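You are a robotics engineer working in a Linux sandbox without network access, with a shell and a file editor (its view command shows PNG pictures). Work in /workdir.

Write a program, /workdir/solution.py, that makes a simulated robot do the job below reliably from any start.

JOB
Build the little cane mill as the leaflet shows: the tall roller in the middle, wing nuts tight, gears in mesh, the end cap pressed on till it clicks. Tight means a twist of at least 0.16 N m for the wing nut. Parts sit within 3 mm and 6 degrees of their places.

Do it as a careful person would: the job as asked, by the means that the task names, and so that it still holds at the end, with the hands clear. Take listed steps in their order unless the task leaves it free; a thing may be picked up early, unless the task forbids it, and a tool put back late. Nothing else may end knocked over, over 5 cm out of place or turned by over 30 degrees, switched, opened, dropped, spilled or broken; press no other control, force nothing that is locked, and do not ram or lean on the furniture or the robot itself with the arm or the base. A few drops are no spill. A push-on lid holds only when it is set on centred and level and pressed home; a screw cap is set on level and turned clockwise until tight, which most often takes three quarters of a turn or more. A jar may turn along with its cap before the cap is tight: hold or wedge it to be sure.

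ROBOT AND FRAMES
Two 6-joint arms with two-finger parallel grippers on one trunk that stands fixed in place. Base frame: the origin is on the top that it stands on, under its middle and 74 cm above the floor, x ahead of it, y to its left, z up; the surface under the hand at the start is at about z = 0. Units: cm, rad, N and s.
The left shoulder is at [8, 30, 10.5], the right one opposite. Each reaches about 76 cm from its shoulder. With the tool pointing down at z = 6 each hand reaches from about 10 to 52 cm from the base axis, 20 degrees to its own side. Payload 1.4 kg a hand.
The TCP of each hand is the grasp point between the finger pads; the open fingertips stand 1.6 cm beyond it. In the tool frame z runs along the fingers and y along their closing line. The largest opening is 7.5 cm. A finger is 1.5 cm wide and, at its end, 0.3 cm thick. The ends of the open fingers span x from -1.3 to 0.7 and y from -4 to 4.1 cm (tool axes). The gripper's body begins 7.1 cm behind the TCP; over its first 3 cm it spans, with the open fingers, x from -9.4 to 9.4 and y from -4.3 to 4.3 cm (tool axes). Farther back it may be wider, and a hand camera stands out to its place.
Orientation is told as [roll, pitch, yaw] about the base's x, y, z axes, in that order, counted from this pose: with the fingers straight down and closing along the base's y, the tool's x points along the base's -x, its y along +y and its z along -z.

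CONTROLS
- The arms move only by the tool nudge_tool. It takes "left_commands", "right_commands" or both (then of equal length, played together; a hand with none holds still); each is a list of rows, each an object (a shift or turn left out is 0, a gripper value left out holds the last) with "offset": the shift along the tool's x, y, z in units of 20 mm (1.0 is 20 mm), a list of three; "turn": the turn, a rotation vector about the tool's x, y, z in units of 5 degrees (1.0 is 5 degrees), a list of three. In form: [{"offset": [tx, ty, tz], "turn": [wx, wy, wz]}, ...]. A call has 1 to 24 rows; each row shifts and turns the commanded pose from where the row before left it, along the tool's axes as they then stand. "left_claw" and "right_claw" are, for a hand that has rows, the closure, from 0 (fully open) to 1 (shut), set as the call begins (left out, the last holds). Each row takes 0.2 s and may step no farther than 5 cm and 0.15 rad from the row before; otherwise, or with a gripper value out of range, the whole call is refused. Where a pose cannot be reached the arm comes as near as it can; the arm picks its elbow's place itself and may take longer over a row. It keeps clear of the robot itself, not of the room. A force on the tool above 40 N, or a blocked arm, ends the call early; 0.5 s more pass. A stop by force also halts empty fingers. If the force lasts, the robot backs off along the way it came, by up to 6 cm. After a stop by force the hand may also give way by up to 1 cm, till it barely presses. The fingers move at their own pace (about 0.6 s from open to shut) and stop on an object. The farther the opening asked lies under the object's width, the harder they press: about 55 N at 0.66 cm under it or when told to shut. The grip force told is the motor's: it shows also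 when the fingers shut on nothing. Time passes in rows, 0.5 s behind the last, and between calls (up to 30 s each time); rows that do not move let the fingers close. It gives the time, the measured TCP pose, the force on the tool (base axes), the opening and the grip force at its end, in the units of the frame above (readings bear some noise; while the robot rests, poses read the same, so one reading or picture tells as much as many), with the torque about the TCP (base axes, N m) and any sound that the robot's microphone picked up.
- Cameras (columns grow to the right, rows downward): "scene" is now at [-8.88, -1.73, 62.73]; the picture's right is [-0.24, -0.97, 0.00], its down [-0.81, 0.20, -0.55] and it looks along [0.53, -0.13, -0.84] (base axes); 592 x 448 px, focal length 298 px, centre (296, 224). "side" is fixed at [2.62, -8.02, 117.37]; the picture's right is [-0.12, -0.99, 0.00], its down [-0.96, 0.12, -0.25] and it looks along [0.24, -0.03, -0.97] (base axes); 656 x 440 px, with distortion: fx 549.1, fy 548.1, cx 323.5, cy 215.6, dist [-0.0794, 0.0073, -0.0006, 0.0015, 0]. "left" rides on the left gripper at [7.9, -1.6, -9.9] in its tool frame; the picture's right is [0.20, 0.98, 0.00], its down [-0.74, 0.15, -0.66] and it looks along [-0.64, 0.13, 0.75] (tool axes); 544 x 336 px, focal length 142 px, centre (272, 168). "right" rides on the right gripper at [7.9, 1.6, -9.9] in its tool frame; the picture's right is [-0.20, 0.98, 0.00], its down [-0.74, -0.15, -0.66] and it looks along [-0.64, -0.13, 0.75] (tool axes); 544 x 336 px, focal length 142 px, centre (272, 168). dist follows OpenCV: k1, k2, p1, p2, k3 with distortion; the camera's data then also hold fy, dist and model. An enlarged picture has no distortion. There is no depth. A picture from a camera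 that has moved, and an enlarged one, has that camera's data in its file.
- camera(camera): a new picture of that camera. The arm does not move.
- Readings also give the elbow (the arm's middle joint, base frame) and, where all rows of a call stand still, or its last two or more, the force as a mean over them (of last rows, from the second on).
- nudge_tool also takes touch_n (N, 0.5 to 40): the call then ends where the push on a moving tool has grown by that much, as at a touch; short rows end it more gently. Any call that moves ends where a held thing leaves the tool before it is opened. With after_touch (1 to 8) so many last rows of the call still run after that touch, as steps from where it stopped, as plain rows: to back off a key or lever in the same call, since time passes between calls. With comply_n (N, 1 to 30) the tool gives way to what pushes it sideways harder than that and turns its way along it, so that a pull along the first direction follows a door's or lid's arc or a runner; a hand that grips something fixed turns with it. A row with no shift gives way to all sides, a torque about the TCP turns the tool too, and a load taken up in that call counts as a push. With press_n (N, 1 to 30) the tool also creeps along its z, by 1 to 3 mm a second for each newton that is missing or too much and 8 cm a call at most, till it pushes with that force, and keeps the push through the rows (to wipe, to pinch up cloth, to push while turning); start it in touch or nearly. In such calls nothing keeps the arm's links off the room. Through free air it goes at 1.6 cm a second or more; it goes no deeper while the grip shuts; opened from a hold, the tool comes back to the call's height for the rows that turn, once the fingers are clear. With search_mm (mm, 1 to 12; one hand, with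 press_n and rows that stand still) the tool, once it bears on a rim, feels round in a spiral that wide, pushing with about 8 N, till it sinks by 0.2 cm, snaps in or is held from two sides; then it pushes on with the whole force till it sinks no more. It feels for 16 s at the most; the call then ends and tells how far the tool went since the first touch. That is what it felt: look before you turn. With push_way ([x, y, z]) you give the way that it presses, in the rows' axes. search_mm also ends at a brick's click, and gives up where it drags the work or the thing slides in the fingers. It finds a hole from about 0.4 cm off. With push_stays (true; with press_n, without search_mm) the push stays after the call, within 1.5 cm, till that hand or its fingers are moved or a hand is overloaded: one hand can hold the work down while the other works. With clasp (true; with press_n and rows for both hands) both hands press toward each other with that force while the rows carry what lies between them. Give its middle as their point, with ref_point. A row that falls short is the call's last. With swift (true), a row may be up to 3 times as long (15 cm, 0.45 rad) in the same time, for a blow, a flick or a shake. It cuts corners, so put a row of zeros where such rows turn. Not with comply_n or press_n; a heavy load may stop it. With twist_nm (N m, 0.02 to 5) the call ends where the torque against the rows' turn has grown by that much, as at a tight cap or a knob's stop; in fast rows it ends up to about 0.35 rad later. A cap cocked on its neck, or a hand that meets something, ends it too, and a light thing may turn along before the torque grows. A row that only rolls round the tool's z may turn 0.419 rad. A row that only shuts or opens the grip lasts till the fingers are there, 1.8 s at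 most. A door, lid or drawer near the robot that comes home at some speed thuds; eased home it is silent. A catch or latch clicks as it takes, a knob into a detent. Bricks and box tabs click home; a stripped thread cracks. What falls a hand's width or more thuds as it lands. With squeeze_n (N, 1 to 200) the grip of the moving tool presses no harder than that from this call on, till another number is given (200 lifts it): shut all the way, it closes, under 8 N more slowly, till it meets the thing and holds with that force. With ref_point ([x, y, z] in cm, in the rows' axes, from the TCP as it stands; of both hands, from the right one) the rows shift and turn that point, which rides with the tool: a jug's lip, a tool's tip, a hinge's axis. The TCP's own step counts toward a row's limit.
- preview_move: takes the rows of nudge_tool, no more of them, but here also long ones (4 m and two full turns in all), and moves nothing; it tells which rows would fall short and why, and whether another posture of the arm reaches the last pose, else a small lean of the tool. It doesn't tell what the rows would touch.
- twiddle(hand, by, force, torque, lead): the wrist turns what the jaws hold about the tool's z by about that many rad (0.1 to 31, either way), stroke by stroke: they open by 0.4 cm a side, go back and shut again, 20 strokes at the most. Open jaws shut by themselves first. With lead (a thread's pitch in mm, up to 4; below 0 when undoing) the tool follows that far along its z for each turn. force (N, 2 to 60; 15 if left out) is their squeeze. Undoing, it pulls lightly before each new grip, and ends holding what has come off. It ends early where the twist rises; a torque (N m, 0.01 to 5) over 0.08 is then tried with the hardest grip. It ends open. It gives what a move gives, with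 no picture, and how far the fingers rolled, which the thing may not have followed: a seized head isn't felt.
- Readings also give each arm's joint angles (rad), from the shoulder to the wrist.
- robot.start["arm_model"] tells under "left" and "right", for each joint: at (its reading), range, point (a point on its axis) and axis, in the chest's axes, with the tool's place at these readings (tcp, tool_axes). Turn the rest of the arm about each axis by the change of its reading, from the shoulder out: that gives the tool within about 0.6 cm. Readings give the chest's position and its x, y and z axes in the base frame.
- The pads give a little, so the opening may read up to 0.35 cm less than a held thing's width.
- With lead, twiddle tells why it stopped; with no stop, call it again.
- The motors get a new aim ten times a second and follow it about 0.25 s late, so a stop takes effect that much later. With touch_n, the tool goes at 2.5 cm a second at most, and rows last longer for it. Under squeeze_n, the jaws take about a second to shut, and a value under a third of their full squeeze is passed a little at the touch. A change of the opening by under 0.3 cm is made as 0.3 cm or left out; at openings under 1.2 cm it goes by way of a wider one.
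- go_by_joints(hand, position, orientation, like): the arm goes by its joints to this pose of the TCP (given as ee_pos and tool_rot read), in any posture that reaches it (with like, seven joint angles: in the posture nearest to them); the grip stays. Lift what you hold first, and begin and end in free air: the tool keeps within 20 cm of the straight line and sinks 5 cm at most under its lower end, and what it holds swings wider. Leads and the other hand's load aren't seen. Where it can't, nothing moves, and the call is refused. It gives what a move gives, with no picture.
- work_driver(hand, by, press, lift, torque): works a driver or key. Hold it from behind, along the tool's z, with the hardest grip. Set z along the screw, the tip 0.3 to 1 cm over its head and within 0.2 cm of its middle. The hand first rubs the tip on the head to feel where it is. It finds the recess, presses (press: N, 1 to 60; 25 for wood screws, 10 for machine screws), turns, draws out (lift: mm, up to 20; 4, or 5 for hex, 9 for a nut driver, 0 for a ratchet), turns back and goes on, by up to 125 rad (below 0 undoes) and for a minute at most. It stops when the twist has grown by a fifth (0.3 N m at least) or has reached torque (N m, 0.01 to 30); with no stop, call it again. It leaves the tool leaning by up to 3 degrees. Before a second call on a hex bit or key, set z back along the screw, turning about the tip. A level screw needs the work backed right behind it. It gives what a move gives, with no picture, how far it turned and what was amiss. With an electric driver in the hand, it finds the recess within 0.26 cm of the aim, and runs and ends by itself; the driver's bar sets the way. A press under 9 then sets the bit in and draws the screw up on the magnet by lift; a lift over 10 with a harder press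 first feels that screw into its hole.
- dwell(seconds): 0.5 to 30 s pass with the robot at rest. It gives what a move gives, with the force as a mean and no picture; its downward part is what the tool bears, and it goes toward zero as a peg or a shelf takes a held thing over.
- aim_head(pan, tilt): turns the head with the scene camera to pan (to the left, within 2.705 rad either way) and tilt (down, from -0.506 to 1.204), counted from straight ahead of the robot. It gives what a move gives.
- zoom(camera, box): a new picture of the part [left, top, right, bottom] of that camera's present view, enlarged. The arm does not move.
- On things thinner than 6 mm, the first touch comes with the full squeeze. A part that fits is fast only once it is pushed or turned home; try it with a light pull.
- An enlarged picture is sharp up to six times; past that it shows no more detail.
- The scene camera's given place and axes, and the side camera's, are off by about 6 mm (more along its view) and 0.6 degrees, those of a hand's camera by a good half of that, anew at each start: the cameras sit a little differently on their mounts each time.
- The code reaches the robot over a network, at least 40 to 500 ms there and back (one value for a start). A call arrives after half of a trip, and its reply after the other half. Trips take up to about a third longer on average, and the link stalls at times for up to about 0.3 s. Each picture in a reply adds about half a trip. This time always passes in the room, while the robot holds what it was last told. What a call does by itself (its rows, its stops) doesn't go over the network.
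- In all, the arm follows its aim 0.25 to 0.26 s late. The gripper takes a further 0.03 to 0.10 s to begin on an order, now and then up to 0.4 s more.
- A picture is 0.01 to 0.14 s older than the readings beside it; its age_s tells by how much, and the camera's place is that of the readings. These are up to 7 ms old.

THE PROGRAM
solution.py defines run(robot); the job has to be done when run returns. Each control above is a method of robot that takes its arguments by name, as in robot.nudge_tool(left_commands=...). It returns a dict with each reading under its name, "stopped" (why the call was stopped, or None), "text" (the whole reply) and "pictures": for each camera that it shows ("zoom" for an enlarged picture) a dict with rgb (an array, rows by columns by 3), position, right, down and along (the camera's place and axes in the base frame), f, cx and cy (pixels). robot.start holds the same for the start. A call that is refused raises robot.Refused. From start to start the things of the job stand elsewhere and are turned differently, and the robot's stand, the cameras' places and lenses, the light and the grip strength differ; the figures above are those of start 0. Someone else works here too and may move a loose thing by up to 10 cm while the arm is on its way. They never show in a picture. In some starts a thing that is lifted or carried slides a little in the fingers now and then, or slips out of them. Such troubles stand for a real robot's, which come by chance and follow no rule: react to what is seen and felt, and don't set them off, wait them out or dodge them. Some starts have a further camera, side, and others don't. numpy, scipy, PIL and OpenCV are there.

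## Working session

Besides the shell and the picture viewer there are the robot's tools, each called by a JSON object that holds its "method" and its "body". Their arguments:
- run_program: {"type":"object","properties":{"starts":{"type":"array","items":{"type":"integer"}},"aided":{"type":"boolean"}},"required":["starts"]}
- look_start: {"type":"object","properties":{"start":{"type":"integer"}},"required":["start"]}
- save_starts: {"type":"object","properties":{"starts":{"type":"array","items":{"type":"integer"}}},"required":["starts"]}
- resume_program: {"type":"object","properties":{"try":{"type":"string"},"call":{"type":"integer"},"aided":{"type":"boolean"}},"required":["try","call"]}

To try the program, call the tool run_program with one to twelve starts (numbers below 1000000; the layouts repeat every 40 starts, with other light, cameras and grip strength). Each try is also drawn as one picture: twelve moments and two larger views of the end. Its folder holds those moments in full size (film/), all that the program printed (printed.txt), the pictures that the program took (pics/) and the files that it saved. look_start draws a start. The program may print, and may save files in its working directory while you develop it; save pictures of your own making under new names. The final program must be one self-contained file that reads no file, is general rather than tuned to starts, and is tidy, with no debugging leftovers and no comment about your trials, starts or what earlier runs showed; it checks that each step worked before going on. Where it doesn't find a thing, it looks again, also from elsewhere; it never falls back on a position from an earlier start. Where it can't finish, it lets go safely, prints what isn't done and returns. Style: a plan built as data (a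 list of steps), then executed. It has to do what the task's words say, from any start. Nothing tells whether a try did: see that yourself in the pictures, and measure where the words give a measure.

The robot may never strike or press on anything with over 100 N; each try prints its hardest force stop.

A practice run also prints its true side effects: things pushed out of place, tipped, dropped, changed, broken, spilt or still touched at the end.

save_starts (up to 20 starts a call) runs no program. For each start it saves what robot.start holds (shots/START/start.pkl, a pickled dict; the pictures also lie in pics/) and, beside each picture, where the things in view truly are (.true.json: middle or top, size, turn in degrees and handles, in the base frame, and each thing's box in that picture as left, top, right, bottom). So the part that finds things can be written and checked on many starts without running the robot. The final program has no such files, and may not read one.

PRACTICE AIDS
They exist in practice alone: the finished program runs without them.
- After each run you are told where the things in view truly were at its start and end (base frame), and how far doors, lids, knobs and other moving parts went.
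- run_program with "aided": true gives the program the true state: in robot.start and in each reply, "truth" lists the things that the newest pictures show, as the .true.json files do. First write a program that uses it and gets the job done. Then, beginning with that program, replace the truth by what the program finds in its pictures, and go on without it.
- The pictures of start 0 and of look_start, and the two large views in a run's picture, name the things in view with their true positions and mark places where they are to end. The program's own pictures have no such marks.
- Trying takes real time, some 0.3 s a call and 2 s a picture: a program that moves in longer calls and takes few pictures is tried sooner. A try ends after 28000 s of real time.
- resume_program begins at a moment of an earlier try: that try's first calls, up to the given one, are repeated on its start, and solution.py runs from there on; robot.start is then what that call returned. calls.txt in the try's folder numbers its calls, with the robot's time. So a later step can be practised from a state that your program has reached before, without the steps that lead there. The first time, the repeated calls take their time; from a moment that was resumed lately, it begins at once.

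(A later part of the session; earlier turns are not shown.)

```bash
cd /workdir && cat src/a_geo.py src/b_shape.py src/c_fit.py
```

```text
import itertools
import math
from dataclasses import dataclass
from functools import lru_cache

import cv2
import numpy as np
from scipy import ndimage, optimize, spatial
from scipy.spatial.transform import Rotation

# ---------------------------------------------------------------- rigid motions (cm, rad)

X, Y, Z = np.eye(3)
DEG = math.pi / 180
TOOL_DOWN = np.diag([-1.0, 1.0, -1.0])


def unit(v):
    v = np.asarray(v, float)
    return v / max(np.linalg.norm(v), 1e-12)


def cross(a, b):
    a, b = np.asarray(a, float), np.asarray(b, float)
    return a[..., [1, 2, 0]] * b[..., [2, 0, 1]] - a[..., [2, 0, 1]] * b[..., [1, 2, 0]]


def rot(v):
    """Rotation matrix of a rotation vector."""
    return cv2.Rodrigues(np.asarray(v, float).reshape(3, 1))[0]


def rotvec(R):
    return Rotation.from_matrix(R[:3, :3]).as_rotvec()


def pose(p=(0, 0, 0), R=None):
    T = np.eye(4)
    T[:3, 3] = p
    if R is not None:
        T[:3, :3] = R
    return T


def spin(angle):
    return pose(R=rot(Z * angle))


def inv(T):
    return pose(-T[:3, :3].T @ T[:3, 3], T[:3, :3].T)


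def apply(T, pts):
    return np.asarray(pts, float) @ T[:3, :3].T + T[:3, 3]


def shifted(T, d):
    return pose(T[:3, 3] + d, T[:3, :3])


def turned(T, v, about):
    """T turned by the rotation vector v round the point `about`."""
    R = rot(v)
    return pose(about + R @ (T[:3, 3] - about), R @ T[:3, :3])


def blend(A, B, s):
    R = A[:3, :3] @ rot(s * rotvec(A[:3, :3].T @ B[:3, :3]))
    return pose(A[:3, 3] + s * (B[:3, 3] - A[:3, 3]), R)


def gap(A, B):
    """Distance and angle between two poses."""
    return np.linalg.norm(A[:3, 3] - B[:3, 3]), np.linalg.norm(rotvec(A[:3, :3].T @ B[:3, :3]))


def swing(a, b):
    """The shortest rotation vector that takes direction a to b."""
    axis = cross(a, b)
    if np.linalg.norm(axis) < 1e-9 and np.dot(a, b) < 0:
        return math.pi * unit(cross(a, X if abs(a[0]) < 0.9 else Y))
    return unit(axis) * math.atan2(np.linalg.norm(axis), np.dot(a, b))


def angle_between(a, b):
    return math.atan2(np.linalg.norm(cross(a, b)), np.dot(a, b))


def wrap(angle, period=2 * math.pi):
    return (angle + period / 2) % period - period / 2


def heading(v):
    return math.atan2(v[1], v[0])


def frame(p, z, y):
    """Pose at p with the given z axis, its y axis as near to y as can be."""
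    z = unit(z)
    x = unit(cross(y, z))
    return pose(p, np.column_stack([x, cross(z, x), z]))


# ---------------------------------------------------------------- the arms' kinematics

ARM_BASE = {"left": np.array([6.0, 30.0, 10.5]), "right": np.array([6.0, -30.0, 10.5])}
SHOULDER_OUT, UPPER_ARM, FOREARM, FOREARM_BEND = 2.0, 26.4, 25.224, 0.2402
WRIST_LINK, HAND_LENGTH, HAND_OFFSET = 7.4, 16.63, 4.4
JOINT_LOW = np.array([-2.58, -1.53, 0.035, -1.535, -1.535, -2.059])
JOINT_HIGH = np.array([2.58, 2.05, 3.05, 1.535, 1.535, 2.059])


def _turns(axis, a):
    R = np.zeros(np.shape(a) + (3, 3))
    i, j = (axis + 1) % 3, (axis + 2) % 3
    R[..., axis, axis] = 1
    R[..., i, i] = R[..., j, j] = np.cos(a)
    R[..., j, i] = np.sin(a)
    R[..., i, j] = -np.sin(a)
    return R


def chain(side, q):
    """Joint points (..., 6, 3), joint axes (..., 6, 3) and the tool pose (..., 4, 4)."""
    q = np.asarray(q, float)
    R1 = _turns(2, q[..., 0])
    out, across = R1[..., 0], R1[..., 1]
    up = np.broadcast_to(Z, out.shape)

    def along(angle):
        return out * np.sin(angle)[..., None] + up * np.cos(angle)[..., None]

    pitch = q[..., 1] + q[..., 2] + q[..., 3]
    base = np.broadcast_to(ARM_BASE[side], out.shape)
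    shoulder = base + SHOULDER_OUT * out
    elbow = shoulder + UPPER_ARM * along(q[..., 1])
    bend = elbow + FOREARM * along(q[..., 1] + q[..., 2] - FOREARM_BEND)
    wrist = bend + WRIST_LINK * along(pitch)
    R4 = R1 @ _turns(1, pitch)
    R = R4 @ _turns(0, q[..., 4]) @ _turns(2, q[..., 5])
    T = np.zeros(q.shape[:-1] + (4, 4))
    T[..., :3, :3], T[..., 3, 3] = R, 1
    T[..., :3, 3] = wrist + HAND_LENGTH * R[..., 2] + HAND_OFFSET * R[..., 0]
    points = np.stack([base, shoulder, elbow, bend, wrist, wrist], -2)
    axes = np.stack([up, across, across, across, R4[..., 0], R[..., 2]], -2)
    return points, axes, T


def joints_for(side, T):
    """Joint angles (..., 6) for tool poses (..., 4, 4), and how far inside their limits they lie."""
    x, z = T[..., :3, 0], T[..., :3, 2]
    w = T[..., :3, 3] - HAND_LENGTH * z - HAND_OFFSET * x - ARM_BASE[side]
    q1 = np.arctan2(w[..., 1], w[..., 0])
    c, s = np.cos(q1), np.sin(q1)
    pitch = np.arctan2(z[..., 0] * c + z[..., 1] * s, z[..., 2]) % (2 * math.pi)
    pitch = np.where(pitch > 5.5, pitch - 2 * math.pi, pitch)
    q5 = np.arcsin(np.clip(z[..., 0] * s - z[..., 1] * c, -1, 1))
    r = np.hypot(w[..., 0], w[..., 1]) - SHOULDER_OUT - WRIST_LINK * np.sin(pitch)
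    h = w[..., 2] - WRIST_LINK * np.cos(pitch)
    fold = (r * r + h * h - UPPER_ARM ** 2 - FOREARM ** 2) / (2 * UPPER_ARM * FOREARM)
    knee = np.arccos(np.clip(fold, -1, 1))
    q2 = np.arctan2(r, h) - np.arctan2(FOREARM * np.sin(knee), UPPER_ARM + FOREARM * np.cos(knee))
    q3 = knee + FOREARM_BEND
    R5 = _turns(2, q1) @ _turns(1, pitch) @ _turns(0, q5)
    q6 = np.arctan2((R5[..., 1] * x).sum(-1), (R5[..., 0] * x).sum(-1))
    q = np.stack([q1, q2, q3, pitch - q2 - q3, q5, q6], -1)
    room = np.minimum(q - JOINT_LOW, JOINT_HIGH - q).min(-1)
    return q, np.minimum(room, np.where(fold < 1, knee - 0.25, -fold))


def read_pose(reply, side):
    R = Rotation.from_euler("xyz", reply[side + "_tool_rot"]).as_matrix() @ TOOL_DOWN
    return pose(reply[side + "_ee_pos"], R)


# ---------------------------------------------------------------- shapes: solids and their edges

GREY, COLOURED, OUTLINE = 0, 1, 2
CHANNEL_WEIGHTS = np.array([[1.0, 1.0, 1.0], [0.45, 1.6, 1.6], [0.1, 1.8, 0.6]], np.float32)


def polygon(r, n, first=0.0):
    a = first + np.arange(n) * 2 * math.pi / n
    return np.column_stack([r * np.cos(a), r * np.sin(a)])


class Shape:
    """A union of cylinders and convex blocks, with the edges that a picture shows of it."""

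    def __init__(self, step=0.12, paint=GREY):
        self.step, self.paint = step, paint
        self.samples, self.sides, self.rods, self.blocks, self.hulls = [], [], [], [], []

    def _add(self, pts, dirs, paint=None, mouth=(0, 0, 0, 0)):
        tail = np.tile([*mouth, self.paint if paint is None else paint], (len(pts), 1))
        self.samples.append(np.hstack([pts, np.broadcast_to(dirs, pts.shape), tail]))

    def line(self, a, b, paint=None):
        a, b = np.asarray(a, float), np.asarray(b, float)
        n = max(1, round(np.linalg.norm(b - a) / self.step))
        self._add(a + np.outer((np.arange(n) + 0.5) / n, b - a), unit(b - a), paint)

    def loop(self, pts, paint=None):
        for a, b in zip(pts, np.roll(pts, -1, 0)):
            self.line(a, b, paint)

    def circle(self, r, z, at=(0, 0), mouth=None, step=None):
        """A round edge; with mouth = (radius, z) it lies in a recess and shows only through that."""
        n = max(16, round(2 * math.pi * r / (step or self.step)))
        a = (np.arange(n) + 0.5) * 2 * math.pi / n
        c, s = np.cos(a), np.sin(a)
        pts = np.column_stack([at[0] + r * c, at[1] + r * s, np.full(n, z)])
        self._add(pts, np.column_stack([-s, c, 0 * a]), None, (*at, mouth[1], mouth[0]) if mouth else (0, 0, 0, 0))

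    def rod(self, a, b, r, solid=True, sides=True, paint=None):
        a, b = np.asarray(a, float), np.asarray(b, float)
        u, length = unit(b - a), np.linalg.norm(b - a)
        if solid:
            self.rods.append([*a, *u, length, r])
            ring = polygon(r, 16) @ rot(swing(Z, u))[:, :2].T
            self.hulls.append(np.vstack([a + ring, b + ring]))
        if sides:
            n = max(1, round(length / self.step))
            for s in (np.arange(n) + 0.5) / n:
                self.sides.append([*(a + s * (b - a)), *u, r, self.paint if paint is None else paint])

    def drum(self, r, z0, z1, at=(0, 0), rims=(True, True), sides=True, step=None):
        self.rod((*at, z0), (*at, z1), r, sides=sides)
        for z, drawn in zip((z0, z1), rims):
            if drawn:
                self.circle(r, z, at, step=step)

    def block(self, bottom, top, edges=True):
        """A convex solid between two faces whose corners match."""
        bottom, top = np.asarray(bottom, float), np.asarray(top, float)
        corners = np.vstack([bottom, top])
        planes = np.unique(np.round(spatial.ConvexHull(corners).equations, 4), axis=0)
        self.blocks.append(planes)
        self.hulls.append(corners)
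        if edges:
            self.loop(bottom)
            self.loop(top)
            for a, b in zip(bottom, top):
                self.line(a, b)

    def prism(self, outline, z0, z1, edges=True):
        self.block([(*p, z0) for p in outline], [(*p, z1) for p in outline], edges)

    def box(self, x0, x1, y0, y1, z0, z1, edges=True):
        self.prism([(x0, y0), (x1, y0), (x1, y1), (x0, y1)], z0, z1, edges)

    def finish(self):
        self.samples = np.vstack(self.samples) if self.samples else np.zeros((0, 11))
        self.sides, self.rods = np.reshape(self.sides, (-1, 8)), np.reshape(self.rods, (-1, 8))
        most = max([len(b) for b in self.blocks], default=1)
        self.blocks = np.reshape([np.resize(b, (most, 4)) for b in self.blocks], (-1, most, 4))
        ends = np.vstack(self.hulls + [self.samples[:, :3]])
        self.centre, self.half = (ends.min(0) + ends.max(0)) / 2, (ends.max(0) - ends.min(0)) / 2
        self.radius = np.linalg.norm(self.half)
        return self

    def crossed(self, start, way, grow=-0.03, ahead=1.0):
        """Which of the rays start + t * way, 0 < t < ahead, pass through the solid."""
        hit = np.zeros(len(start), bool)
        if len(self.rods):
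            a, u, length, r = self.rods[:, :3], self.rods[:, 3:6], self.rods[:, 6], self.rods[:, 7] + grow
            oz, dz = start @ u.T - (a * u).sum(1), way @ u.T
            dz = np.where(abs(dz) < 1e-9, 1e-9, dz)
            A = np.maximum((way * way).sum(1)[:, None] - dz * dz, 1e-9)
            B = (start * way).sum(1)[:, None] - way @ a.T - oz * dz
            C = (start * start).sum(1)[:, None] - 2 * start @ a.T + (a * a).sum(1) - oz * oz - r * r
            root = np.sqrt(np.maximum(B * B - A * C, 0))
            t0, t1 = (-grow - oz) / dz, (length + grow - oz) / dz
            enter = np.maximum(np.maximum((-B - root) / A, np.minimum(t0, t1)), 0)
            leave = np.minimum(np.minimum((-B + root) / A, np.maximum(t0, t1)), ahead)
            hit |= (enter < leave).any(1)
        if len(self.blocks):
            normals = self.blocks[..., :3].reshape(-1, 3)
            size = (len(start),) + self.blocks.shape[:2]
            out = (start @ normals.T).reshape(size) + self.blocks[..., 3] - grow
            rate = (way @ normals.T).reshape(size)
            rate = np.where(abs(rate) < 1e-9, 1e-9, rate)
            t = -out / rate
            enter = np.where(rate < 0, t, 0).max(2)
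            leave = np.where(rate > 0, t, ahead).min(2)
            hit |= (np.maximum(enter, 0) < np.minimum(leave, ahead)).any(1)
        return hit

    def distance(self, pts):
        """How far points lie from the solid (for blocks, at least how far); negative inside."""
        best = np.full(len(pts), np.inf)
        if len(self.rods):
            a, u, length, r = self.rods[:, :3], self.rods[:, 3:6], self.rods[:, 6], self.rods[:, 7]
            z = pts @ u.T - (a * u).sum(1)
            square = (pts * pts).sum(1)[:, None] - 2 * pts @ a.T + (a * a).sum(1) - z * z
            side, end = np.sqrt(np.maximum(square, 0)) - r, np.maximum(-z, z - length)
            d = np.hypot(np.maximum(side, 0), np.maximum(end, 0)) + np.minimum(np.maximum(side, end), 0)
            best = d.min(1)
        if len(self.blocks):
            out = (pts @ self.blocks[..., :3].reshape(-1, 3).T).reshape((len(pts),) + self.blocks.shape[:2])
            best = np.minimum(best, (out + self.blocks[..., 3]).max(2).min(1))
        return best

    def edges_from(self, eye, thin=1):
        """Points, directions and paints of the edges that an eye (in the shape's frame) sees."""
        S, rods = self.samples[::thin], self.sides[::thin]
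        pts, dirs, paints = S[:, :3], S[:, 3:6], S[:, 10]
        start, seen = pts.copy(), np.ones(len(S), bool)
        deep = S[:, 9] > 0
        if deep.any():
            way = eye - pts[deep]
            t = (S[deep, 8] - pts[deep, 2]) / np.where(abs(way[:, 2]) < 1e-6, 1e-6, way[:, 2])
            start[deep] += t[:, None] * way
            seen[deep] = (t > 0) & (np.linalg.norm(start[deep, :2] - S[deep, 6:8], axis=1) < S[deep, 9])
        if len(rods):
            u, r = rods[:, 3:6], rods[:, 6:7]
            e = eye - rods[:, :3]
            e -= (e * u).sum(1)[:, None] * u
            far = np.maximum(np.linalg.norm(e, axis=1)[:, None], 1e-6)
            k = np.minimum(r / far, 1)
            near, aside = rods[:, :3] + r * k * e / far, r * np.sqrt(1 - k * k) * cross(u, e / far)
            limbs = np.vstack([near + aside, near - aside])
            pts, start = np.vstack([pts, limbs]), np.vstack([start, limbs])
            dirs, paints = np.vstack([dirs, u, u]), np.hstack([paints, rods[:, 7], rods[:, 7]])
            seen = np.hstack([seen, k[:, 0] < 1, k[:, 0] < 1])
        seen &= ~self.crossed(start, eye - start)
        rim = seen & (paints == OUTLINE)
        seen[rim] = ~self.crossed(pts[rim], pts[rim] - eye)
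        return pts[seen], dirs[seen], paints[seen].astype(int)


# ---------------------------------------------------------------- fitting shapes to pictures


class View:
    """A picture with the pose C of its camera, and what may hide things in it: (shape, pose) pairs."""

    def __init__(self, picture, C, camera="", covers=(), grey=None):
        self.rgb = np.ascontiguousarray(picture["rgb"][..., :3])
        self.f, self.centre = picture["f"], np.array([picture["cx"], picture["cy"]]) - 0.5
        self.C, self.camera, self.covers = C, camera, list(covers)
        self.size = np.array(self.rgb.shape[1::-1])
        self.grey, self._levels = grey, {}

    def level(self, blur):
        """Brightness and two colour differences, smoothed."""
        if blur not in self._levels:
            mix = np.array([[0.33, 0.4, 0.27], [0.6, -0.6, 0.0], [0.25, 0.35, -0.6]], np.float32)
            self._levels[blur] = cv2.GaussianBlur(self.rgb.astype(np.float32) @ mix.T, (0, 0), blur)
        return self._levels[blur]

    def pixels(self, seen):
        """Pixels of points given in the camera's frame."""
        return self.f * seen[..., :2] / np.maximum(seen[..., 2:], 0.5) + self.centre

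    def project(self, pts):
        return self.pixels(apply(inv(self.C), pts))

    def scale(self, point):
        """Pixels to the cm at a point."""
        return self.f / max(apply(inv(self.C), point)[2], 1.0)

    def rays(self, uv):
        flat = (np.asarray(uv, float) - self.centre) / self.f
        return np.concatenate([flat, np.ones(flat.shape[:-1] + (1,))], -1) @ self.C[:3, :3].T

    def on_plane(self, uv, z):
        way = self.rays(uv)
        return self.C[:3, 3] + way * ((z - self.C[2, 3]) / way[..., 2])[..., None]

    def inside(self, uv, margin=3):
        return ((uv > margin) & (uv < self.size - 1 - margin)).all(-1)


def camera_pose(picture):
    R = np.column_stack([picture["right"], picture["down"], picture["along"]])
    left, _, right = np.linalg.svd(R)
    return pose(picture["position"], left @ right)


def covered(pts, eye, covers, grow=0.05):
    """Which world points the (shape, pose) pairs hide from the eye."""
    hidden = np.zeros(len(pts), bool)
    if not len(pts):
        return hidden
    way = eye - pts
    square = (way * way).sum(1)
    for shape, T in covers:
        off = apply(T, shape.centre) - pts
        t = np.clip((off * way).sum(1) / square, 0, 1)
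        near = ~hidden & (np.linalg.norm(off - t[:, None] * way, axis=1) < shape.radius + 0.3)
        if near.any():
            lift = pts[near] + way[near] * (0.25 / np.sqrt(square[near]))[:, None]
            hidden[near] = shape.crossed(apply(inv(T), lift), way[near] @ T[:3, :3], grow)
    return hidden


class Unknown:
    """A pose to be found: a first guess, and how far it may shift (cm) and turn (degrees)."""

    def __init__(self, T, shift, turn, axes=None, about=None):
        self.guess, self.T, self.x = T, T, np.zeros(6)
        axes = np.eye(3) if axes is None else axes
        self.about = T[:3, 3] if about is None else np.asarray(about, float)
        self.spread = np.zeros((6, 6))
        self.spread[:3, :3] = axes * shift
        self.spread[3:, 3:] = axes * np.multiply(turn, DEG)

    def at(self, x):
        d = self.spread @ x
        return shifted(turned(self.guess, d[3:], self.about), d[:3])


class Sighting:
    """A shape in a view. Its pose and the camera's are chains of fixed and unknown poses."""

    def __init__(self, view, shape, links, camera=None, covers=(), most=450, weight=1.0, pitch=2.5):
        self.view, self.shape, self.links = view, shape, links
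        self.camera = camera or [view.C]
        self.covers, self.most, self.weight, self.pitch, self.length = list(covers), most, weight, pitch, 0.0

    @staticmethod
    def _product(links):
        T = np.eye(4)
        for link in links:
            T = T @ (link.T if isinstance(link, Unknown) else link)
        return T

    def relative(self):
        return inv(self._product(self.camera)) @ self._product(self.links)

    def trace(self, hide=True):
        """The visible edge points in the camera's frame, their pixels, normals and paints."""
        view, C, T = self.view, self._product(self.camera), self._product(self.links)
        M = inv(C) @ T
        eye = inv(M)[:3, 3]
        spacing = self.shape.step * view.f / max(np.linalg.norm(eye - self.shape.centre), 5)
        thin = max(1, int(self.pitch / spacing))
        pts, dirs, paints = self.shape.edges_from(eye, thin)
        seen, dirs = apply(M, pts), dirs @ M[:3, :3].T
        uv = view.pixels(seen)
        along = dirs[:, :2] - seen[:, :2] * dirs[:, 2:] / np.maximum(seen[:, 2:], 0.5)
        length = np.linalg.norm(along, axis=1)
        keep = np.flatnonzero((seen[:, 2] > 2) & view.inside(uv) & (length > 0.2))
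        if hide:
            keep = keep[~covered(apply(T, pts[keep]), C[:3, 3], self.covers)]
            keep = keep[~covered(apply(view.C, seen[keep]), view.C[:3, 3], view.covers, 0.15)]
        self.length = length[keep].clip(0, 1).sum() * thin * self.shape.step
        if len(keep) > self.most:
            keep = keep[np.linspace(0, len(keep) - 1, self.most).astype(int)]
        along = along[keep] / length[keep, None]
        return seen[keep], uv[keep], np.column_stack([-along[:, 1], along[:, 0]]), paints[keep]


PROFILE = 14


def edge_profiles(view, uv, normals, paints, pitch):
    """How strong an edge of the right direction is at each step along the normals, from 0 to 1."""
    image = view.level(0.7 if pitch < 1.3 else 1.2 if pitch < 2.6 else 2.4)
    steps = np.arange(-PROFILE - 1, PROFILE + 2) * pitch
    along = np.column_stack([normals[:, 1], -normals[:, 0]]) * max(1.6, pitch)
    at = uv[:, None, None] + along[:, None, None] * np.array([-1, 0, 1])[:, None, None]
    at = (at + normals[:, None, None] * steps[:, None]).reshape(len(uv), -1, 2).astype(np.float32)
    strip = cv2.remap(image, at, None, cv2.INTER_LINEAR, borderMode=cv2.BORDER_REPLICATE)
    strip = strip.reshape(len(uv), 3, -1, 3)
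    light = strip[:, 1, 1:-1, 0]
    strip = strip * CHANNEL_WEIGHTS[paints][:, None, None]
    across = np.linalg.norm((strip[:, :, 2:] - strip[:, :, :-2]).mean(1), axis=-1) / (2 * min(pitch, 1.5))
    askew = np.linalg.norm(strip[:, 2, 1:-1] - strip[:, 0, 1:-1], axis=-1) / (2 * max(1.6, pitch))
    clutter = ndimage.uniform_filter1d(askew, 7, axis=1)
    clean = np.maximum(across - 0.7 * askew, 0)
    return across, clean / (clean + 1.5 + 0.02 * light + 1.5 * clutter)


def edge_peaks(across, strength):
    """Sub-step places of the edges along each profile, and their strengths (0 where there is none)."""
    low, mid, high = across[:, :-2], across[:, 1:-1], across[:, 2:]
    peak = (mid >= low) & (mid > high)
    bend = np.where(peak, low - 2 * mid + high, -1) - 1e-6
    places = np.arange(-PROFILE + 1, PROFILE) + np.where(peak, 0.5 * (low - high) / bend, 0)
    nearby = ndimage.maximum_filter1d(mid, 9, axis=1) + 1e-6
    return places, np.where(peak, strength[:, 1:-1] ** 2 * np.sqrt(mid / nearby), 0)


class Fit:
    """Moves the unknown poses till the shapes' edges lie on those of the pictures."""

    def __init__(self, sightings, unknowns):
        self.sightings, self.unknowns = sightings, unknowns
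        self.x = np.concatenate([unknown.x for unknown in unknowns])
        self.cov = np.eye(len(self.x))
        self.rng = np.random.default_rng(0)
        self.support, self.counts = [0.0] * len(sightings), [0] * len(sightings)

    def _set(self, x):
        for i, unknown in enumerate(self.unknowns):
            unknown.x = x[6 * i:6 * i + 6]
            unknown.T = unknown.at(unknown.x)

    def _twists(self):
        """For each sighting, how its shape moves in the camera's frame with each parameter."""
        now = [inv(s.relative()) for s in self.sightings]
        twists = np.zeros((len(now), 6, len(self.x)))
        for k in range(len(self.x)):
            self._set(self.x + 1e-4 * (np.arange(len(self.x)) == k))
            for i, s in enumerate(self.sightings):
                D = s.relative() @ now[i]
                twists[i, :, k] = D[0, 3], D[1, 3], D[2, 3], D[2, 1], D[0, 2], D[1, 0]
        self._set(self.x)
        return twists * 1e4

    def _measure(self, spread):
        """Edge profiles of all sightings, wide enough for that covariance, and their Jacobians."""
        rows = []
        for i, (s, twist) in enumerate(zip(self.sightings, self._twists())):
            seen, uv, normals, paints = s.trace()
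            self.counts[i] = len(uv)
            if not len(uv):
                continue
            push = np.column_stack([normals, -(normals * seen[:, :2]).sum(1) / seen[:, 2]]) * s.view.f / seen[:, 2:]
            J = np.hstack([push, cross(seen, push)]) @ twist
            reach = 2.5 * np.sqrt(((J @ spread) * J).sum(1).mean())
            pitch = float(np.clip(reach / PROFILE, 0.8, 8))
            places, power = edge_peaks(*edge_profiles(s.view, uv, normals, paints, pitch))
            rows.append((J / pitch, places, power, np.full(len(uv), s.weight), np.full(len(uv), i)))
        return [np.concatenate(column) for column in zip(*rows)] if rows else None

    def _search(self, J, places, power, weight, spread):
        """The best step among random ones, drawn ever closer round the best so far."""
        few = slice(None, None, max(1, len(J) // 500))
        field = np.pad(ndimage.gaussian_filter1d(power[few], 0.9, axis=1) * 2.25, ((0, 0), (1, 1)))
        field = (np.minimum(field, 0.6) * weight[few, None]).astype(np.float32)
        Jf, base = J[few].astype(np.float32), np.arange(len(field))[:, None] * field.shape[1]
        root = np.linalg.cholesky(spread + 1e-9 * np.eye(len(spread)))

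        def merit(steps):
            index = np.clip(Jf @ steps.T.astype(np.float32) + PROFILE + 0.5, 0, field.shape[1] - 1).astype(np.int32)
            return field.ravel()[base + index].sum(0) - 0.002 * len(field) * ((self.x + steps) ** 2).sum(1)

        pool = np.vstack([0 * self.x, self.rng.standard_normal((1500, len(self.x))) @ root.T])
        for scale, kept in ((0.5, 40), (0.3, 20), (0.2, 12), (0.1, 6)):
            best = pool[np.argsort(-merit(pool))[:kept]]
            noise = self.rng.standard_normal((kept * (700 // kept), len(self.x))) @ root.T
            pool = np.vstack([best, np.repeat(best, 700 // kept, 0) + scale * noise])
        return pool[np.argmax(merit(pool))]

    def _settle(self, J, places, power, weight, step, widths):
        for width in widths:
            pull = power * np.exp(-0.5 * ((places - (J @ step)[:, None]) / width) ** 2)
            target = places[np.arange(len(J)), pull.argmax(1)]
            w = weight * pull.max(1) / (pull.max(1) + 0.15) / (2.5 * width) ** 2
            H = J.T @ (J * w[:, None]) + np.eye(len(step))
            step = np.linalg.solve(H, J.T @ (w * target) - self.x)
        self.cov = np.linalg.inv(H)
        return step

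    def run(self, scales=(1.0, 0.35, 0.0)):
        """One round for each scale of the search (in units of the first guess's spread; 0: none)."""
        for scale in scales:
            spread = scale ** 2 * np.eye(len(self.x))
            measured = self._measure(spread)
            if measured is None:
                break
            J, places, power, weight, owner = measured
            step = self._search(J, places, power, weight, spread) if scale else 0 * self.x
            step = self._settle(J, places, power, weight, step, (1.6, 1.2, 1.2, 0.9, 0.9, 0.9))
            self.x = self.x + step
            self._set(self.x)
            hits = (np.sqrt(power) * np.exp(-0.5 * ((places - (J @ step)[:, None]) / 1.2) ** 2)).max(1)
            self.support = [hits[owner == i].mean() if n else 0.0 for i, n in enumerate(self.counts)]
        return self

    def score_of(self, sightings):
        """The share of their edges that the pictures bear out."""
        counts = [count * (s in sightings) for s, count in zip(self.sightings, self.counts)]
        return float(np.dot(self.support, counts) / max(sum(counts), 1))

    @property
    def score(self):
        return self.score_of(self.sightings)

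    def doubt(self, unknown):
        """The covariance of an unknown's shift and turn."""
        i = 6 * self.unknowns.index(unknown)
        return unknown.spread @ self.cov[i:i + 6, i:i + 6] @ unknown.spread.T
```

```bash
cd /workdir && cat src/d_kit.py src/e_arm.py
```

```text
# ---------------------------------------------------------------- the kit
# The world frame has its origin under the middle of the mill's foot, on the board; x points away
# from the spout. A part's frame has its origin at the bottom of its axis and z up, as it is built in.

TABLE = -1.2
BOARD = (-12.45, 20.55, -44.0, 44.0)
SHAFTS, STUDS, HOLDERS = (-5.0, 0.0, 5.0), (-10.8, 10.8), ((14.0, 20.0), (14.0, 29.0), (14.0, 38.0))
STUD_TOP = 12.9


def at_height(outline, z):
    return [(*p, z) for p in outline]


def foot_shape():
    s = Shape(0.2, COLOURED)
    s.box(-5.8, 5.8, -12.8, 12.8, 0, 1.0, False)
    s.box(-8.5, -5.6, -1.6, 1.6, 0, 1.7, False)
    corners = np.array([(-5.8, -2), (-5.8, -12.8), (5.8, -12.8), (5.8, 12.8), (-5.8, 12.8), (-5.8, 2)])
    for a, b in zip(corners, corners[1:]):
        low, high = np.minimum(a, b) - 0.2, np.maximum(a, b) + 0.2
        s.box(low[0], high[0], low[1], high[1], 0, 2.0, False)
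        s.rod((*a, 2.0), (*b, 2.0), 0.2, paint=OUTLINE)
    for y in SHAFTS:
        s.drum(1.7, 1.0, 2.5, (0, y), (False, True), False, 0.12)
        s.circle(0.92, 2.35, (0, y), (1.07, 2.5), 0.12)
    for y in STUDS:
        s.drum(1.3, 1.0, 2.5, (0, y), (False, True), False, 0.12)
        s.drum(0.39, 2.5, STUD_TOP - 0.05, (0, y), (False, False))
        s.circle(0.3, STUD_TOP, (0, y))
    return s.finish()


def board_shape():
    s, (x0, x1, y0, y1) = Shape(0.5, COLOURED), BOARD
    for inset, z in ((0.22, 0.08), (0.0, -0.28)):
        s.loop(at_height([(x0 + inset, y0 + inset), (x1 - inset, y0 + inset), (x1 - inset, y1 - inset),
                          (x0 + inset, y1 - inset)], z))
    s.step = 0.2
    for at in HOLDERS:
        s.drum(2.2, 0, 2.1, at, (False, True))
        s.circle(0.61, 2.1, at)
    for y in (-8.0, 8.0):
        s.box(12.2, 17.8, y - 0.5, y + 0.5, 0, 0.8, False)
    return s.finish()


def slab_shape(rim=None):
    """The board's body, or only a rim of that width round it."""
    s, (x0, x1, y0, y1) = Shape(), BOARD
    for box in [(x0, x0 + rim, y0, y1), (x1 - rim, x1, y0, y1), (x0, x1, y0, y0 + rim), (x0, x1, y1 - rim, y1)] \
            if rim else [BOARD]:
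        s.box(*box, TABLE, -0.1, False)
    return s.finish()


def leaflet_shape():
    s, section = Shape(0.6), [(0, 0), (14.9, 25.7), (19, 0)]
    s.block([(x, -21, z) for x, z in section], [(x, 21, z) for x, z in section], False)
    s.loop([(0, -21, 0.1), (0, 21, 0.1), (14.9, 21, 25.7), (14.9, -21, 25.7)])
    return s.finish()


def heap_shape(radius):
    s = Shape()
    s.drum(radius, 0, 6.0)
    s.drum(0.65 * radius, 6.0, 11.0)
    return s.finish()


def bush_shape():
    s = Shape(0.08, COLOURED)
    s.drum(0.78, 0, 0.2, rims=(True, False), sides=False)
    s.drum(0.89, 0.11, 1.5)
    s.drum(1.39, 1.5, 2.3)
    s.circle(0.63, 0)
    s.circle(0.77, 2.3)
    s.circle(0.63, 2.13, mouth=(0.77, 2.3))
    return s.finish()


def roller_shape(top, tip=None, flutes=0):
    s = Shape(0.12)
    for at in polygon(2.34, flutes) if flutes else ():
        s.line((*at, 2.0), (*at, 8.5))
    s.drum(0.46, 0, 0.2, rims=(True, False), sides=False)
    s.drum(0.59, 0.13, 2.0)
    s.drum(2.34, 2.0, 8.5)
    s.drum(0.59, 8.5, 9.5)
    s.drum(0.54, 9.5, top - 0.15, rims=(False, False))
    s.drum(0.39, top - 0.2, top, rims=(False, True), sides=False)
    if tip:
        s.drum(0.29, top, tip)
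    return s.finish()


def shaft_shape(top):
    """The six-sided upper end of a roller."""
    s = Shape(0.06)
    s.prism(polygon(0.577, 6), 9.5, top - 0.17, False)
    for corner in polygon(0.577, 6):
        s.line((*corner, 9.6), (*corner, top - 0.17))
    s.loop(at_height(polygon(0.577, 6), top - 0.17))
    s.loop(at_height(polygon(0.41, 6), top))
    return s.finish()


def spacer_shape():
    s = Shape(0.1)
    s.drum(0.9, 0, 7.5)
    for z, depth in ((0, 0.15), (7.5, -0.15)):
        s.circle(0.44, z + depth, mouth=(0.6, z), step=0.05)
    return s.finish()


def bridge_shape():
    s = Shape(0.2, COLOURED)
    s.box(-2.3, 2.3, -12.5, 12.5, 0, 1.0)
    for y in SHAFTS + STUDS:
        s.circle(0.61 if y in SHAFTS else 0.4, 1.0, (0, y), step=0.1)
    return s.finish()


def nut_shape():
    s = Shape(0.06, COLOURED)
    s.drum(0.9, 0, 1.1)
    s.circle(0.42, 1.1)
    s.circle(0.42, 0)
    wing = [(0.7, 0.15), (1.35, 0.4), (2.08, 1.2), (2.07, 1.92), (1.59, 2.1), (0.67, 1.06)]
    for k in (1, -1):
        s.block([(k * x, -0.17, z) for x, z in wing], [(k * x, 0.17, z) for x, z in wing])
    return s.finish()


def gear_shape():
    s = Shape(0.1)
    s.drum(2.1, 0, 1.2, rims=(False, False), sides=False)
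    s.drum(1.19, 1.2, 2.37, rims=(False, True))
    tooth = [(2.05, -0.275), (2.5, -0.235), (2.85, -0.085), (2.85, 0.085), (2.5, 0.235), (2.05, 0.275)]
    for k in range(12):
        low, high = (apply(spin(k * 30 * DEG), at_height(tooth, z)) for z in (0, 1.2))
        s.block(low, high, False)
        for i in range(5):
            s.line(low[i], low[i + 1])
            s.line(high[i], high[i + 1])
        s.line(low[2], high[2])
        s.line(low[3], high[3])
        s.line(high[5], apply(spin(30 * DEG), high[0]))
    s.step = 0.04
    s.loop(at_height(polygon(0.612, 6), 2.4))
    s.loop(at_height(polygon(0.612, 6), 0))
    return s.finish()


def crank_shape():
    s = Shape(0.15, COLOURED)
    s.box(0.9, 13.9, -0.75, 0.75, 0.4, 1.2)
    s.drum(1.1, 1.2, 6.5, (13.3, 0))
    s.drum(0.78, 6.5, 7.0, (13.3, 0), (False, True), False)
    s.step = 0.07
    s.drum(1.2, 0, 1.6)
    s.loop(at_height(polygon(0.612, 6, 30 * DEG), 1.6))
    return s.finish()


def cap_shape():
    s = Shape(0.07, COLOURED)
    s.drum(1.1, 0, 1.21)
    s.drum(0.79, 1.2, 1.5, rims=(False, True), sides=False)
    s.circle(0.43, 0)
    return s.finish()


def plain_shape(*drums):
    s = Shape(0.3)
    for r, z0, z1 in drums:
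        s.drum(r, z0, z1)
    return s.finish()


@dataclass
class Hold:
    """Where a part may be gripped: a point, the width there and the closing lines' headings (degrees)."""
    point: tuple
    width: float
    headings: tuple = (0,)
    cost: float = 0.0


@dataclass(eq=False)
class Kind:
    """A kind of part. It looks the same after 1/turns of a turn round its axis (24: it is round).
    It may be found at these tilts, and be laid down at the first tilt of a pair to rest at the second."""
    name: str
    count: int
    colour: str
    shape: Shape
    turns: int
    holds: list
    tilts: tuple
    lays: tuple = ((0, 0),)
    solid: Shape = None
    pattern: Shape = None
    weight: float = 0.0
    centre: tuple = (0, 0, 0.5)

    def __post_init__(self):
        self.solid, self.pattern = self.solid or self.shape, self.pattern or self.shape
        self.middle = self.shape.centre
        skin = np.vstack([self.solid.samples[:, :3]] + [self._skin(rod) for rod in self.solid.rods])
        self.skin = skin[np.unique(np.round(skin / 0.35), axis=0, return_index=True)[1]]

    @staticmethod
    def _skin(rod):
        rings = np.linspace(0, rod[6], max(2, round(rod[6] / 0.7)))
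        return np.array([(*(rod[:2] + p), rod[2] + z) for z in rings for p in polygon(rod[7], round(6 + 6 * rod[7]))])


def along_axis(width, heights, cost=0.0):
    return [Hold((0, 0, z), width, cost=cost) for z in heights]


def roller_kind(name, count, top, tip, shaft_holds):
    holds = [Hold((0, 0, z), 4.65, cost=0.15 * abs(z - 5.4)) for z in (4.2, 5.4, 6.6, 7.7)]
    return Kind(name, count, "steel", roller_shape(top, tip), 24, holds + along_axis(1.1, shaft_holds, 0.3),
                (0, 90, 101, 80), ((90, 90),), pattern=roller_shape(top, tip, 12), weight=4.7, centre=(0, 0, 5.4))


BUSH = Kind("bush", 3, "bronze", bush_shape(), 24, along_axis(2.8, [1.9]) + along_axis(1.8, [0.6], 0.3), (0, 180, 72, 90, 35),
            ((0, 0), (15, 0), (72, 72), (88, 72), (102, 72), (180, 180)))
SIDE_ROLLER = roller_kind("side roller", 2, 11.8, None, [10.6])
KING_ROLLER = roller_kind("king roller", 1, 14.2, 15.1, [10.8, 12.4])
SPACER = Kind("spacer", 2, "grey", spacer_shape(), 24, along_axis(1.8, [3.8, 5.0, 6.2]), (0, 90), ((0, 0), (90, 90)))
BRIDGE = Kind("bridge", 1, "red", bridge_shape(), 2,
              [Hold((0, y, 0.5), 4.6, cost=0.15 * abs(y)) for y in (-4, -2.5, -1, 1, 2.5, 4)], (0,), weight=3.0)
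NUT = Kind("wing nut", 2, "bronze", nut_shape(), 2,
           [Hold((0, 0, 0.7), 1.8, (90,)), Hold((0, 0, 1.55), 4.15, (0,), 0.6), Hold((1.6, 0, 1.5), 0.35, (90, 270), 0.5)], (0, 25, 48, 90, 125, 180),
           ((0, 0), (15, 0), (90, 90)))
GEAR = Kind("gear", 3, "black", gear_shape(), 6, [Hold((0, 0, 2.0), 2.4, (0, 15, 30, 45))], (0, 16, 180, 145),
            solid=plain_shape((2.85, 0, 1.2), (1.2, 1.2, 2.4)))
CRANK = Kind("crank", 1, "red", crank_shape(), 1,
             [Hold((0, 0, 0.9), 2.4, (90, 270), 0.5)] + [Hold((x, 0, 0.8), 1.5, (90, 270)) for x in (3.5, 6.0)], (0,))
CAP = Kind("end cap", 1, "yellow", cap_shape(), 24, along_axis(2.2, [0.5, 0.9]), (0, 180, 90, 45),
           ((0, 0), (20, 0), (90, 90), (78, 90), (102, 90), (180, 180)))
KINDS = [BRIDGE, CRANK, GEAR, BUSH, NUT, CAP, KING_ROLLER, SIDE_ROLLER, SPACER]

FOOT_SHAPE, BOARD_SHAPE, LEAFLET_SHAPE = foot_shape(), board_shape(), leaflet_shape()
SLAB_SHAPE, RIM_SHAPE = slab_shape(), slab_shape(0.45)
SHAFT_SHAPES = {SIDE_ROLLER.name: shaft_shape(11.8), KING_ROLLER.name: shaft_shape(14.2)}


def ground(pts):
    """The height of the board or the table under points."""
    x0, x1, y0, y1 = BOARD
    x, y = pts[..., 0], pts[..., 1]
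    return np.where((x > x0) & (x < x1) & (y > y0) & (y < y1), 0.0, TABLE)


def ground_distance(pts):
    x0, x1, y0, y1 = BOARD
    x, y, z = pts[..., 0], pts[..., 1], pts[..., 2]
    beyond = np.maximum(np.maximum(x0 - x, x - x1), np.maximum(y0 - y, y - y1))
    to_board = np.where(beyond > 0, np.hypot(beyond, np.maximum(z, 0)), z)
    return np.minimum(to_board, z - TABLE)


def resting(kind, R, xy):
    """The pose of a part with that orientation and its middle over xy, let down on the board or table."""
    T = pose(np.array([xy[0], xy[1], 0.0]) - R @ kind.middle, R)
    skin = apply(T, kind.skin)
    return shifted(T, Z * (ground(skin) - skin[:, 2]).max())


# ---------------------------------------------------------------- the hands' and arms' bodies

OPEN = 7.5
FINGERTIP = np.array([0.0, 0.0, 1.6])
CAMERA_BOX = {"left": (8.25, -1.7, -10.3), "right": (8.25, 1.7, -10.3)}


def finger_thickness(z):
    return float(np.interp(z, [-4.5, -2.0, 0.0, 1.6], [2.4, 1.4, 0.7, 0.3]))


def finger_shape(sign):
    """A finger in the tool's frame, with its pad at y = 0."""
    s = Shape(0.3)
    for outline in ([(0.65, 1.6), (-0.7, 1.6), (-4.5, -2.4), (-4.5, -6.3), (0.9, -6.3)],
                    [(-4.5, -2.4), (-9.5, -4.5), (-9.5, -6.3), (-4.5, -6.3)]):
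        s.block([(x, 0, z) for x, z in outline], [(x, sign * finger_thickness(z), z) for x, z in outline], False)
    return s.finish()


def palm_shape():
    s = Shape(0.3)
    s.box(-9.6, 1.0, -4.4, 4.4, -8.3, -5.3, False)
    s.drum(3.1, -19.0, -8.3, (-HAND_OFFSET, 0))
    return s.finish()


FINGER_SHAPES, PALM_SHAPE = {sign: finger_shape(sign) for sign in (1, -1)}, palm_shape()


def hand_covers(T, opening):
    fingers = [(shape, T @ pose(Y * sign * opening / 2)) for sign, shape in FINGER_SHAPES.items()]
    return fingers + [(PALM_SHAPE, T)]


@lru_cache(maxsize=None)
def hand_balls(side, opening):
    """Balls (x, y, z, radius) that fill a hand, in the tool's frame."""
    balls = []
    for z in (1.42, 1.0, 0.55, 0.05, -0.5, -1.15, -1.9, -2.75, -3.7, -4.7):
        r = finger_thickness(z) / 2
        back = np.interp(z, [-4.5, -2.4, 1.6], [-9.5, -4.5, -0.7]) + 1.1 * r
        for x in np.linspace(back, 0.7 - 0.8 * r, min(6, round((0.7 - back) / 0.45))):
            balls += [(x, sign * (opening / 2 + r), z, r) for sign in (1, -1)]
    balls += [(x, y, -7.0, 2.0) for x in np.linspace(-8.2, -0.4, 5) for y in (-3.1, -1.0, 1.0, 3.1)]
    balls += [(-HAND_OFFSET, 0, z, 3.5) for z in (-10, -13, -16)] + [(-8, 0, -9.5, 2.0)]
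    balls += [(*p, 1.2) for p in np.linspace((-0.5, 0, -11.5), CAMERA_BOX[side], 7)[:-1]]
    return np.array(balls + [(*CAMERA_BOX[side], 2.2)])


def link_ends(points, axes):
    """The thick parts of an arm as (from, to, radius)."""
    base, shoulder, elbow, bend, wrist = (points[..., i, :] for i in range(5))
    motor = wrist - 7.0 * axes[..., 4, :]
    return [(base - 8 * Z, shoulder, 4.5), (shoulder, elbow, 4.2), (elbow, bend, 4.2), (bend, motor, 3.8),
            (wrist, motor, 3.3)]


# ---------------------------------------------------------------- an arm: its errors and its moves

ERROR_SIZES = np.r_[[0.7] * 3, [0.8 * DEG] * 3, [2.0 * DEG] * 6, [0.25] * 3, [0.35 * DEG] * 3, [0.5 * DEG] * 3]
STIFFNESS = np.array([300.0, 350.0, 220.0, 17.0, 10.0, 10.0])


class Trouble(Exception):
    """A step went otherwise than planned."""


class Link:
    """The robot, with its latest readings."""

    def __init__(self, robot):
        self.robot, self.last = robot, robot.start

    def call(self, name, **arguments):
        try:
            reply = getattr(self.robot, name)(**arguments)
        except self.robot.Refused as refusal:
            raise Trouble(f"{name} was refused: {refusal}") from refusal
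        if "left_ee_pos" in reply:
            self.last = reply
        return reply


def rows_through(poses):
    steps = [inv(A) @ B for A, B in zip(poses, poses[1:])]
    return [{"offset": (D[:3, 3] / 2).tolist(), "turn": (rotvec(D) / (5 * DEG)).tolist()} for D in steps]


class Arm:
    """One arm. Its methods take true poses in the world; the readings differ from those by
    errors of its stand, joints and camera mount, which it learns from pictures of the mill."""

    def __init__(self, link, side):
        self.link, self.side = link, side
        self.stand, self.bias = np.eye(4), np.eye(4)
        self.drawn_mount = inv(self.read()) @ camera_pose(link.robot.start["pictures"][side])
        self.errors, self.sights = np.zeros(len(ERROR_SIZES)), []
        self.held, self.in_hand, self.held_width, self.sent = None, None, 0.0, self.read()

    # ---- where it is

    def read(self):
        return read_pose(self.link.last, self.side)

    @property
    def q(self):
        return joints_for(self.side, self.read())[0]

    @property
    def opening(self):
        return float(self.link.last[self.side + "_grip_width"])

    @property
    def base(self):
        e = self.errors
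        return self.bias @ self.stand @ shifted(turned(np.eye(4), e[3:6], ARM_BASE[self.side]), e[:3])

    @property
    def mount(self):
        return self.drawn_mount @ pose(self.errors[12:15], rot(self.errors[15:18]))

    def _slack(self, q):
        """By how much the true joint angles exceed the readings: offsets, and sag under the arm's weight."""
        lean = np.sin(np.cumsum(q[..., 1:4], -1) - [0, FOREARM_BEND, FOREARM_BEND])
        load = np.cumsum((lean * [1.0, 0.6, 0.2])[..., ::-1], -1)[..., ::-1]
        slack = np.broadcast_to(self.errors[6:12], q.shape).copy()
        slack[..., 1:4] += load * self.errors[18:21]
        return slack

    def chain(self, q):
        points, axes, T = chain(self.side, q + self._slack(q))
        base = self.base
        return apply(base, points), axes @ base[:3, :3].T, base @ T

    def tool_at(self, q):
        return self.chain(np.asarray(q, float))[2]

    @property
    def tool(self):
        return self.tool_at(self.q)

    def joints(self, T):
        """The readings at which the tool has these poses, and how far inside the limits they lie."""
        true, room = joints_for(self.side, inv(self.base) @ T)
        q = true - self._slack(true - self._slack(true))
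        room = np.minimum(room, np.minimum(q - JOINT_LOW, JOINT_HIGH - q).min(-1))
        return q, np.minimum(room, q[..., 2] - FOREARM_BEND - 0.25)

    def covers(self, whole=True):
        """The arm, or only its hand, as things that hide others in a picture."""
        points, axes, T = self.chain(self.q)
        if not whole:
            return hand_covers(T, self.opening)
        links = Shape()
        for a, b, r in link_ends(points, axes):
            along = 0.8 * r * unit(b - a)
            links.rod(a - along, b + along, r + 0.8)
        box = apply(T, CAMERA_BOX[self.side])
        links.rod(apply(T, (-1, 0, -11.5)), box, 1.0)
        links.rod(box - 1.6 * T[:3, 2], box + 1.6 * T[:3, 2], 1.8)
        return [(links.finish(), np.eye(4))] + hand_covers(T, self.opening)

    def seen_at(self, T):
        """Take in where the tool truly is; this holds for the poses near by."""
        self.bias = T @ inv(self.tool) @ self.bias

    def learn(self, q, C, about, cov):
        """Take in that the camera was seen at C at these readings; cov is that of a twist round `about`."""
        floor = np.diag([0.06] * 3 + [0.12 * DEG] * 3) ** 2
        self.sights.append((q, C, about, np.linalg.inv(np.linalg.cholesky(cov + floor))))
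        qs, seen, abouts, whiten = (np.array(column) for column in zip(*self.sights))
        unseen = np.linalg.inv(seen)

        def misfit(x):
            self.errors = x * ERROR_SIZES
            D = self.tool_at(qs) @ self.mount @ unseen
            shift = np.einsum("nij,nj->ni", D[:, :3, :3], abouts) + D[:, :3, 3] - abouts
            twist = np.hstack([shift, Rotation.from_matrix(D[:, :3, :3]).as_rotvec()])
            return np.r_[np.einsum("nij,nj->ni", whiten, twist).ravel(), x]

        best = optimize.least_squares(misfit, self.errors / ERROR_SIZES, loss="soft_l1", f_scale=2.0, max_nfev=12)
        misfit(best.x)

    # ---- moving

    def aim(self, q, force=0.0):
        """The poses to command for these readings. The joints give way under the held part's weight,
        and under the force with which it is to press down."""
        points, axes, T = chain(self.side, q)
        if not self.held:
            return T
        centre = T[..., :3, :] @ np.r_[apply(self.in_hand, self.held.kind.centre), 1.0]
        torques = (cross((centre[..., None, :] - points) / 100, Z * (force - self.held.kind.weight)) * axes).sum(-1)
        return chain(self.side, q - torques / STIFFNESS)[2]

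    def send(self, rows, opening=None, **options):
        """Play rows; returns the last reply. Ends at the first call that is stopped."""
        if opening is not None:
            options[self.side + "_claw"] = float(np.clip(1 - opening / OPEN, 0, 1))
        for first in range(0, len(rows), 24):
            reply = self.link.call("nudge_tool", **{self.side + "_commands": rows[first:first + 24]}, **options)
            if reply["stopped"]:
                break
        return reply

    def play(self, poses, opening=None, **options):
        """Command these poses, going on from the last one commanded."""
        rows, self.sent = rows_through([self.sent, *poses]), poses[-1]
        reply = self.send(rows, opening, **options)
        if reply["stopped"]:
            self.sent = self.aim(self.q)
        return reply

    def follow(self, path, opening=None, pace=1.0):
        """Go along a path of joint readings, slower near its ends and corners."""
        self.sent, poses = self.aim(path[0]), []
        for a, b in zip(path, path[1:]):
            T = chain(self.side, np.linspace(a, b, 41))[2]
            turn = Rotation.from_matrix(T[:-1, :3, :3].transpose(0, 2, 1) @ T[1:, :3, :3]).magnitude()
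            effort = np.maximum(np.linalg.norm(np.diff(T[:, :3, 3], axis=0), axis=1) / 4.2, turn / 0.14)
            done = np.r_[0, np.cumsum(effort / pace + 1e-9)]
            count = math.ceil(done[-1] + 1.0)
            speed = np.minimum(np.minimum(np.arange(count) + 1, np.arange(count, 0, -1)) / 2, 1)
            shares = np.interp(np.cumsum(speed) / speed.sum() * done[-1], done, np.linspace(0, 1, 41))
            poses += list(self.aim(a + np.outer(shares, b - a)))
        reply = self.play(poses, opening)
        if reply["stopped"] or gap(self.read(), chain(self.side, path[-1])[2])[0] > 2.5:
            raise Trouble(f"the {self.side} arm fell short of its way ({reply['stopped']})")

    def reach(self, *targets, force=0.0, step=1.5, **options):
        """Command straight lines through true poses. What the hand touches holds it back like a spring."""
        poses, A, pushed = [], self.tool, self.sent
        for B in targets:
            far, turn = np.maximum(gap(A, B), gap(pushed, self.aim(self.joints(B)[0], force)))
            shares = np.linspace(0, 1, max(1, math.ceil(max(far / step, turn / 0.11))) + 1)[1:]
            line = self.aim(self.joints(np.array([blend(A, B, s) for s in shares]))[0], force)
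            lag = pushed @ inv(self.aim(self.joints(A)[0], force))
            poses += [blend(lag @ T, T, s) for T, s in zip(line, shares)]
            A, pushed = B, poses[-1]
        return self.play(poses, **options)

    def glide(self, *targets, **options):
        """Go through true poses in free air, making up for what the hand is off by now."""
        self.sent = self.aim(self.q)
        return self.reach(*targets, **options)

    def settle(self, T, within=0.06, tries=3):
        """Correct the pose till the readings agree with T."""
        for _ in range(tries):
            far, turn = gap(self.tool, T)
            if far < within and turn < 5 * within * DEG + 0.2 * DEG:
                return
            self.glide(T)

    def sweep(self, poses, opening, **options):
        """Set the fingers, and once they are there go through true poses, one to a row."""
        self.sent = self.aim(self.q)
        return self.play([self.sent] * 3 + list(self.aim(self.joints(np.array(poses))[0])), opening, **options)

    def set_opening(self, opening, **options):
        return self.send([{}], opening, **options)
```

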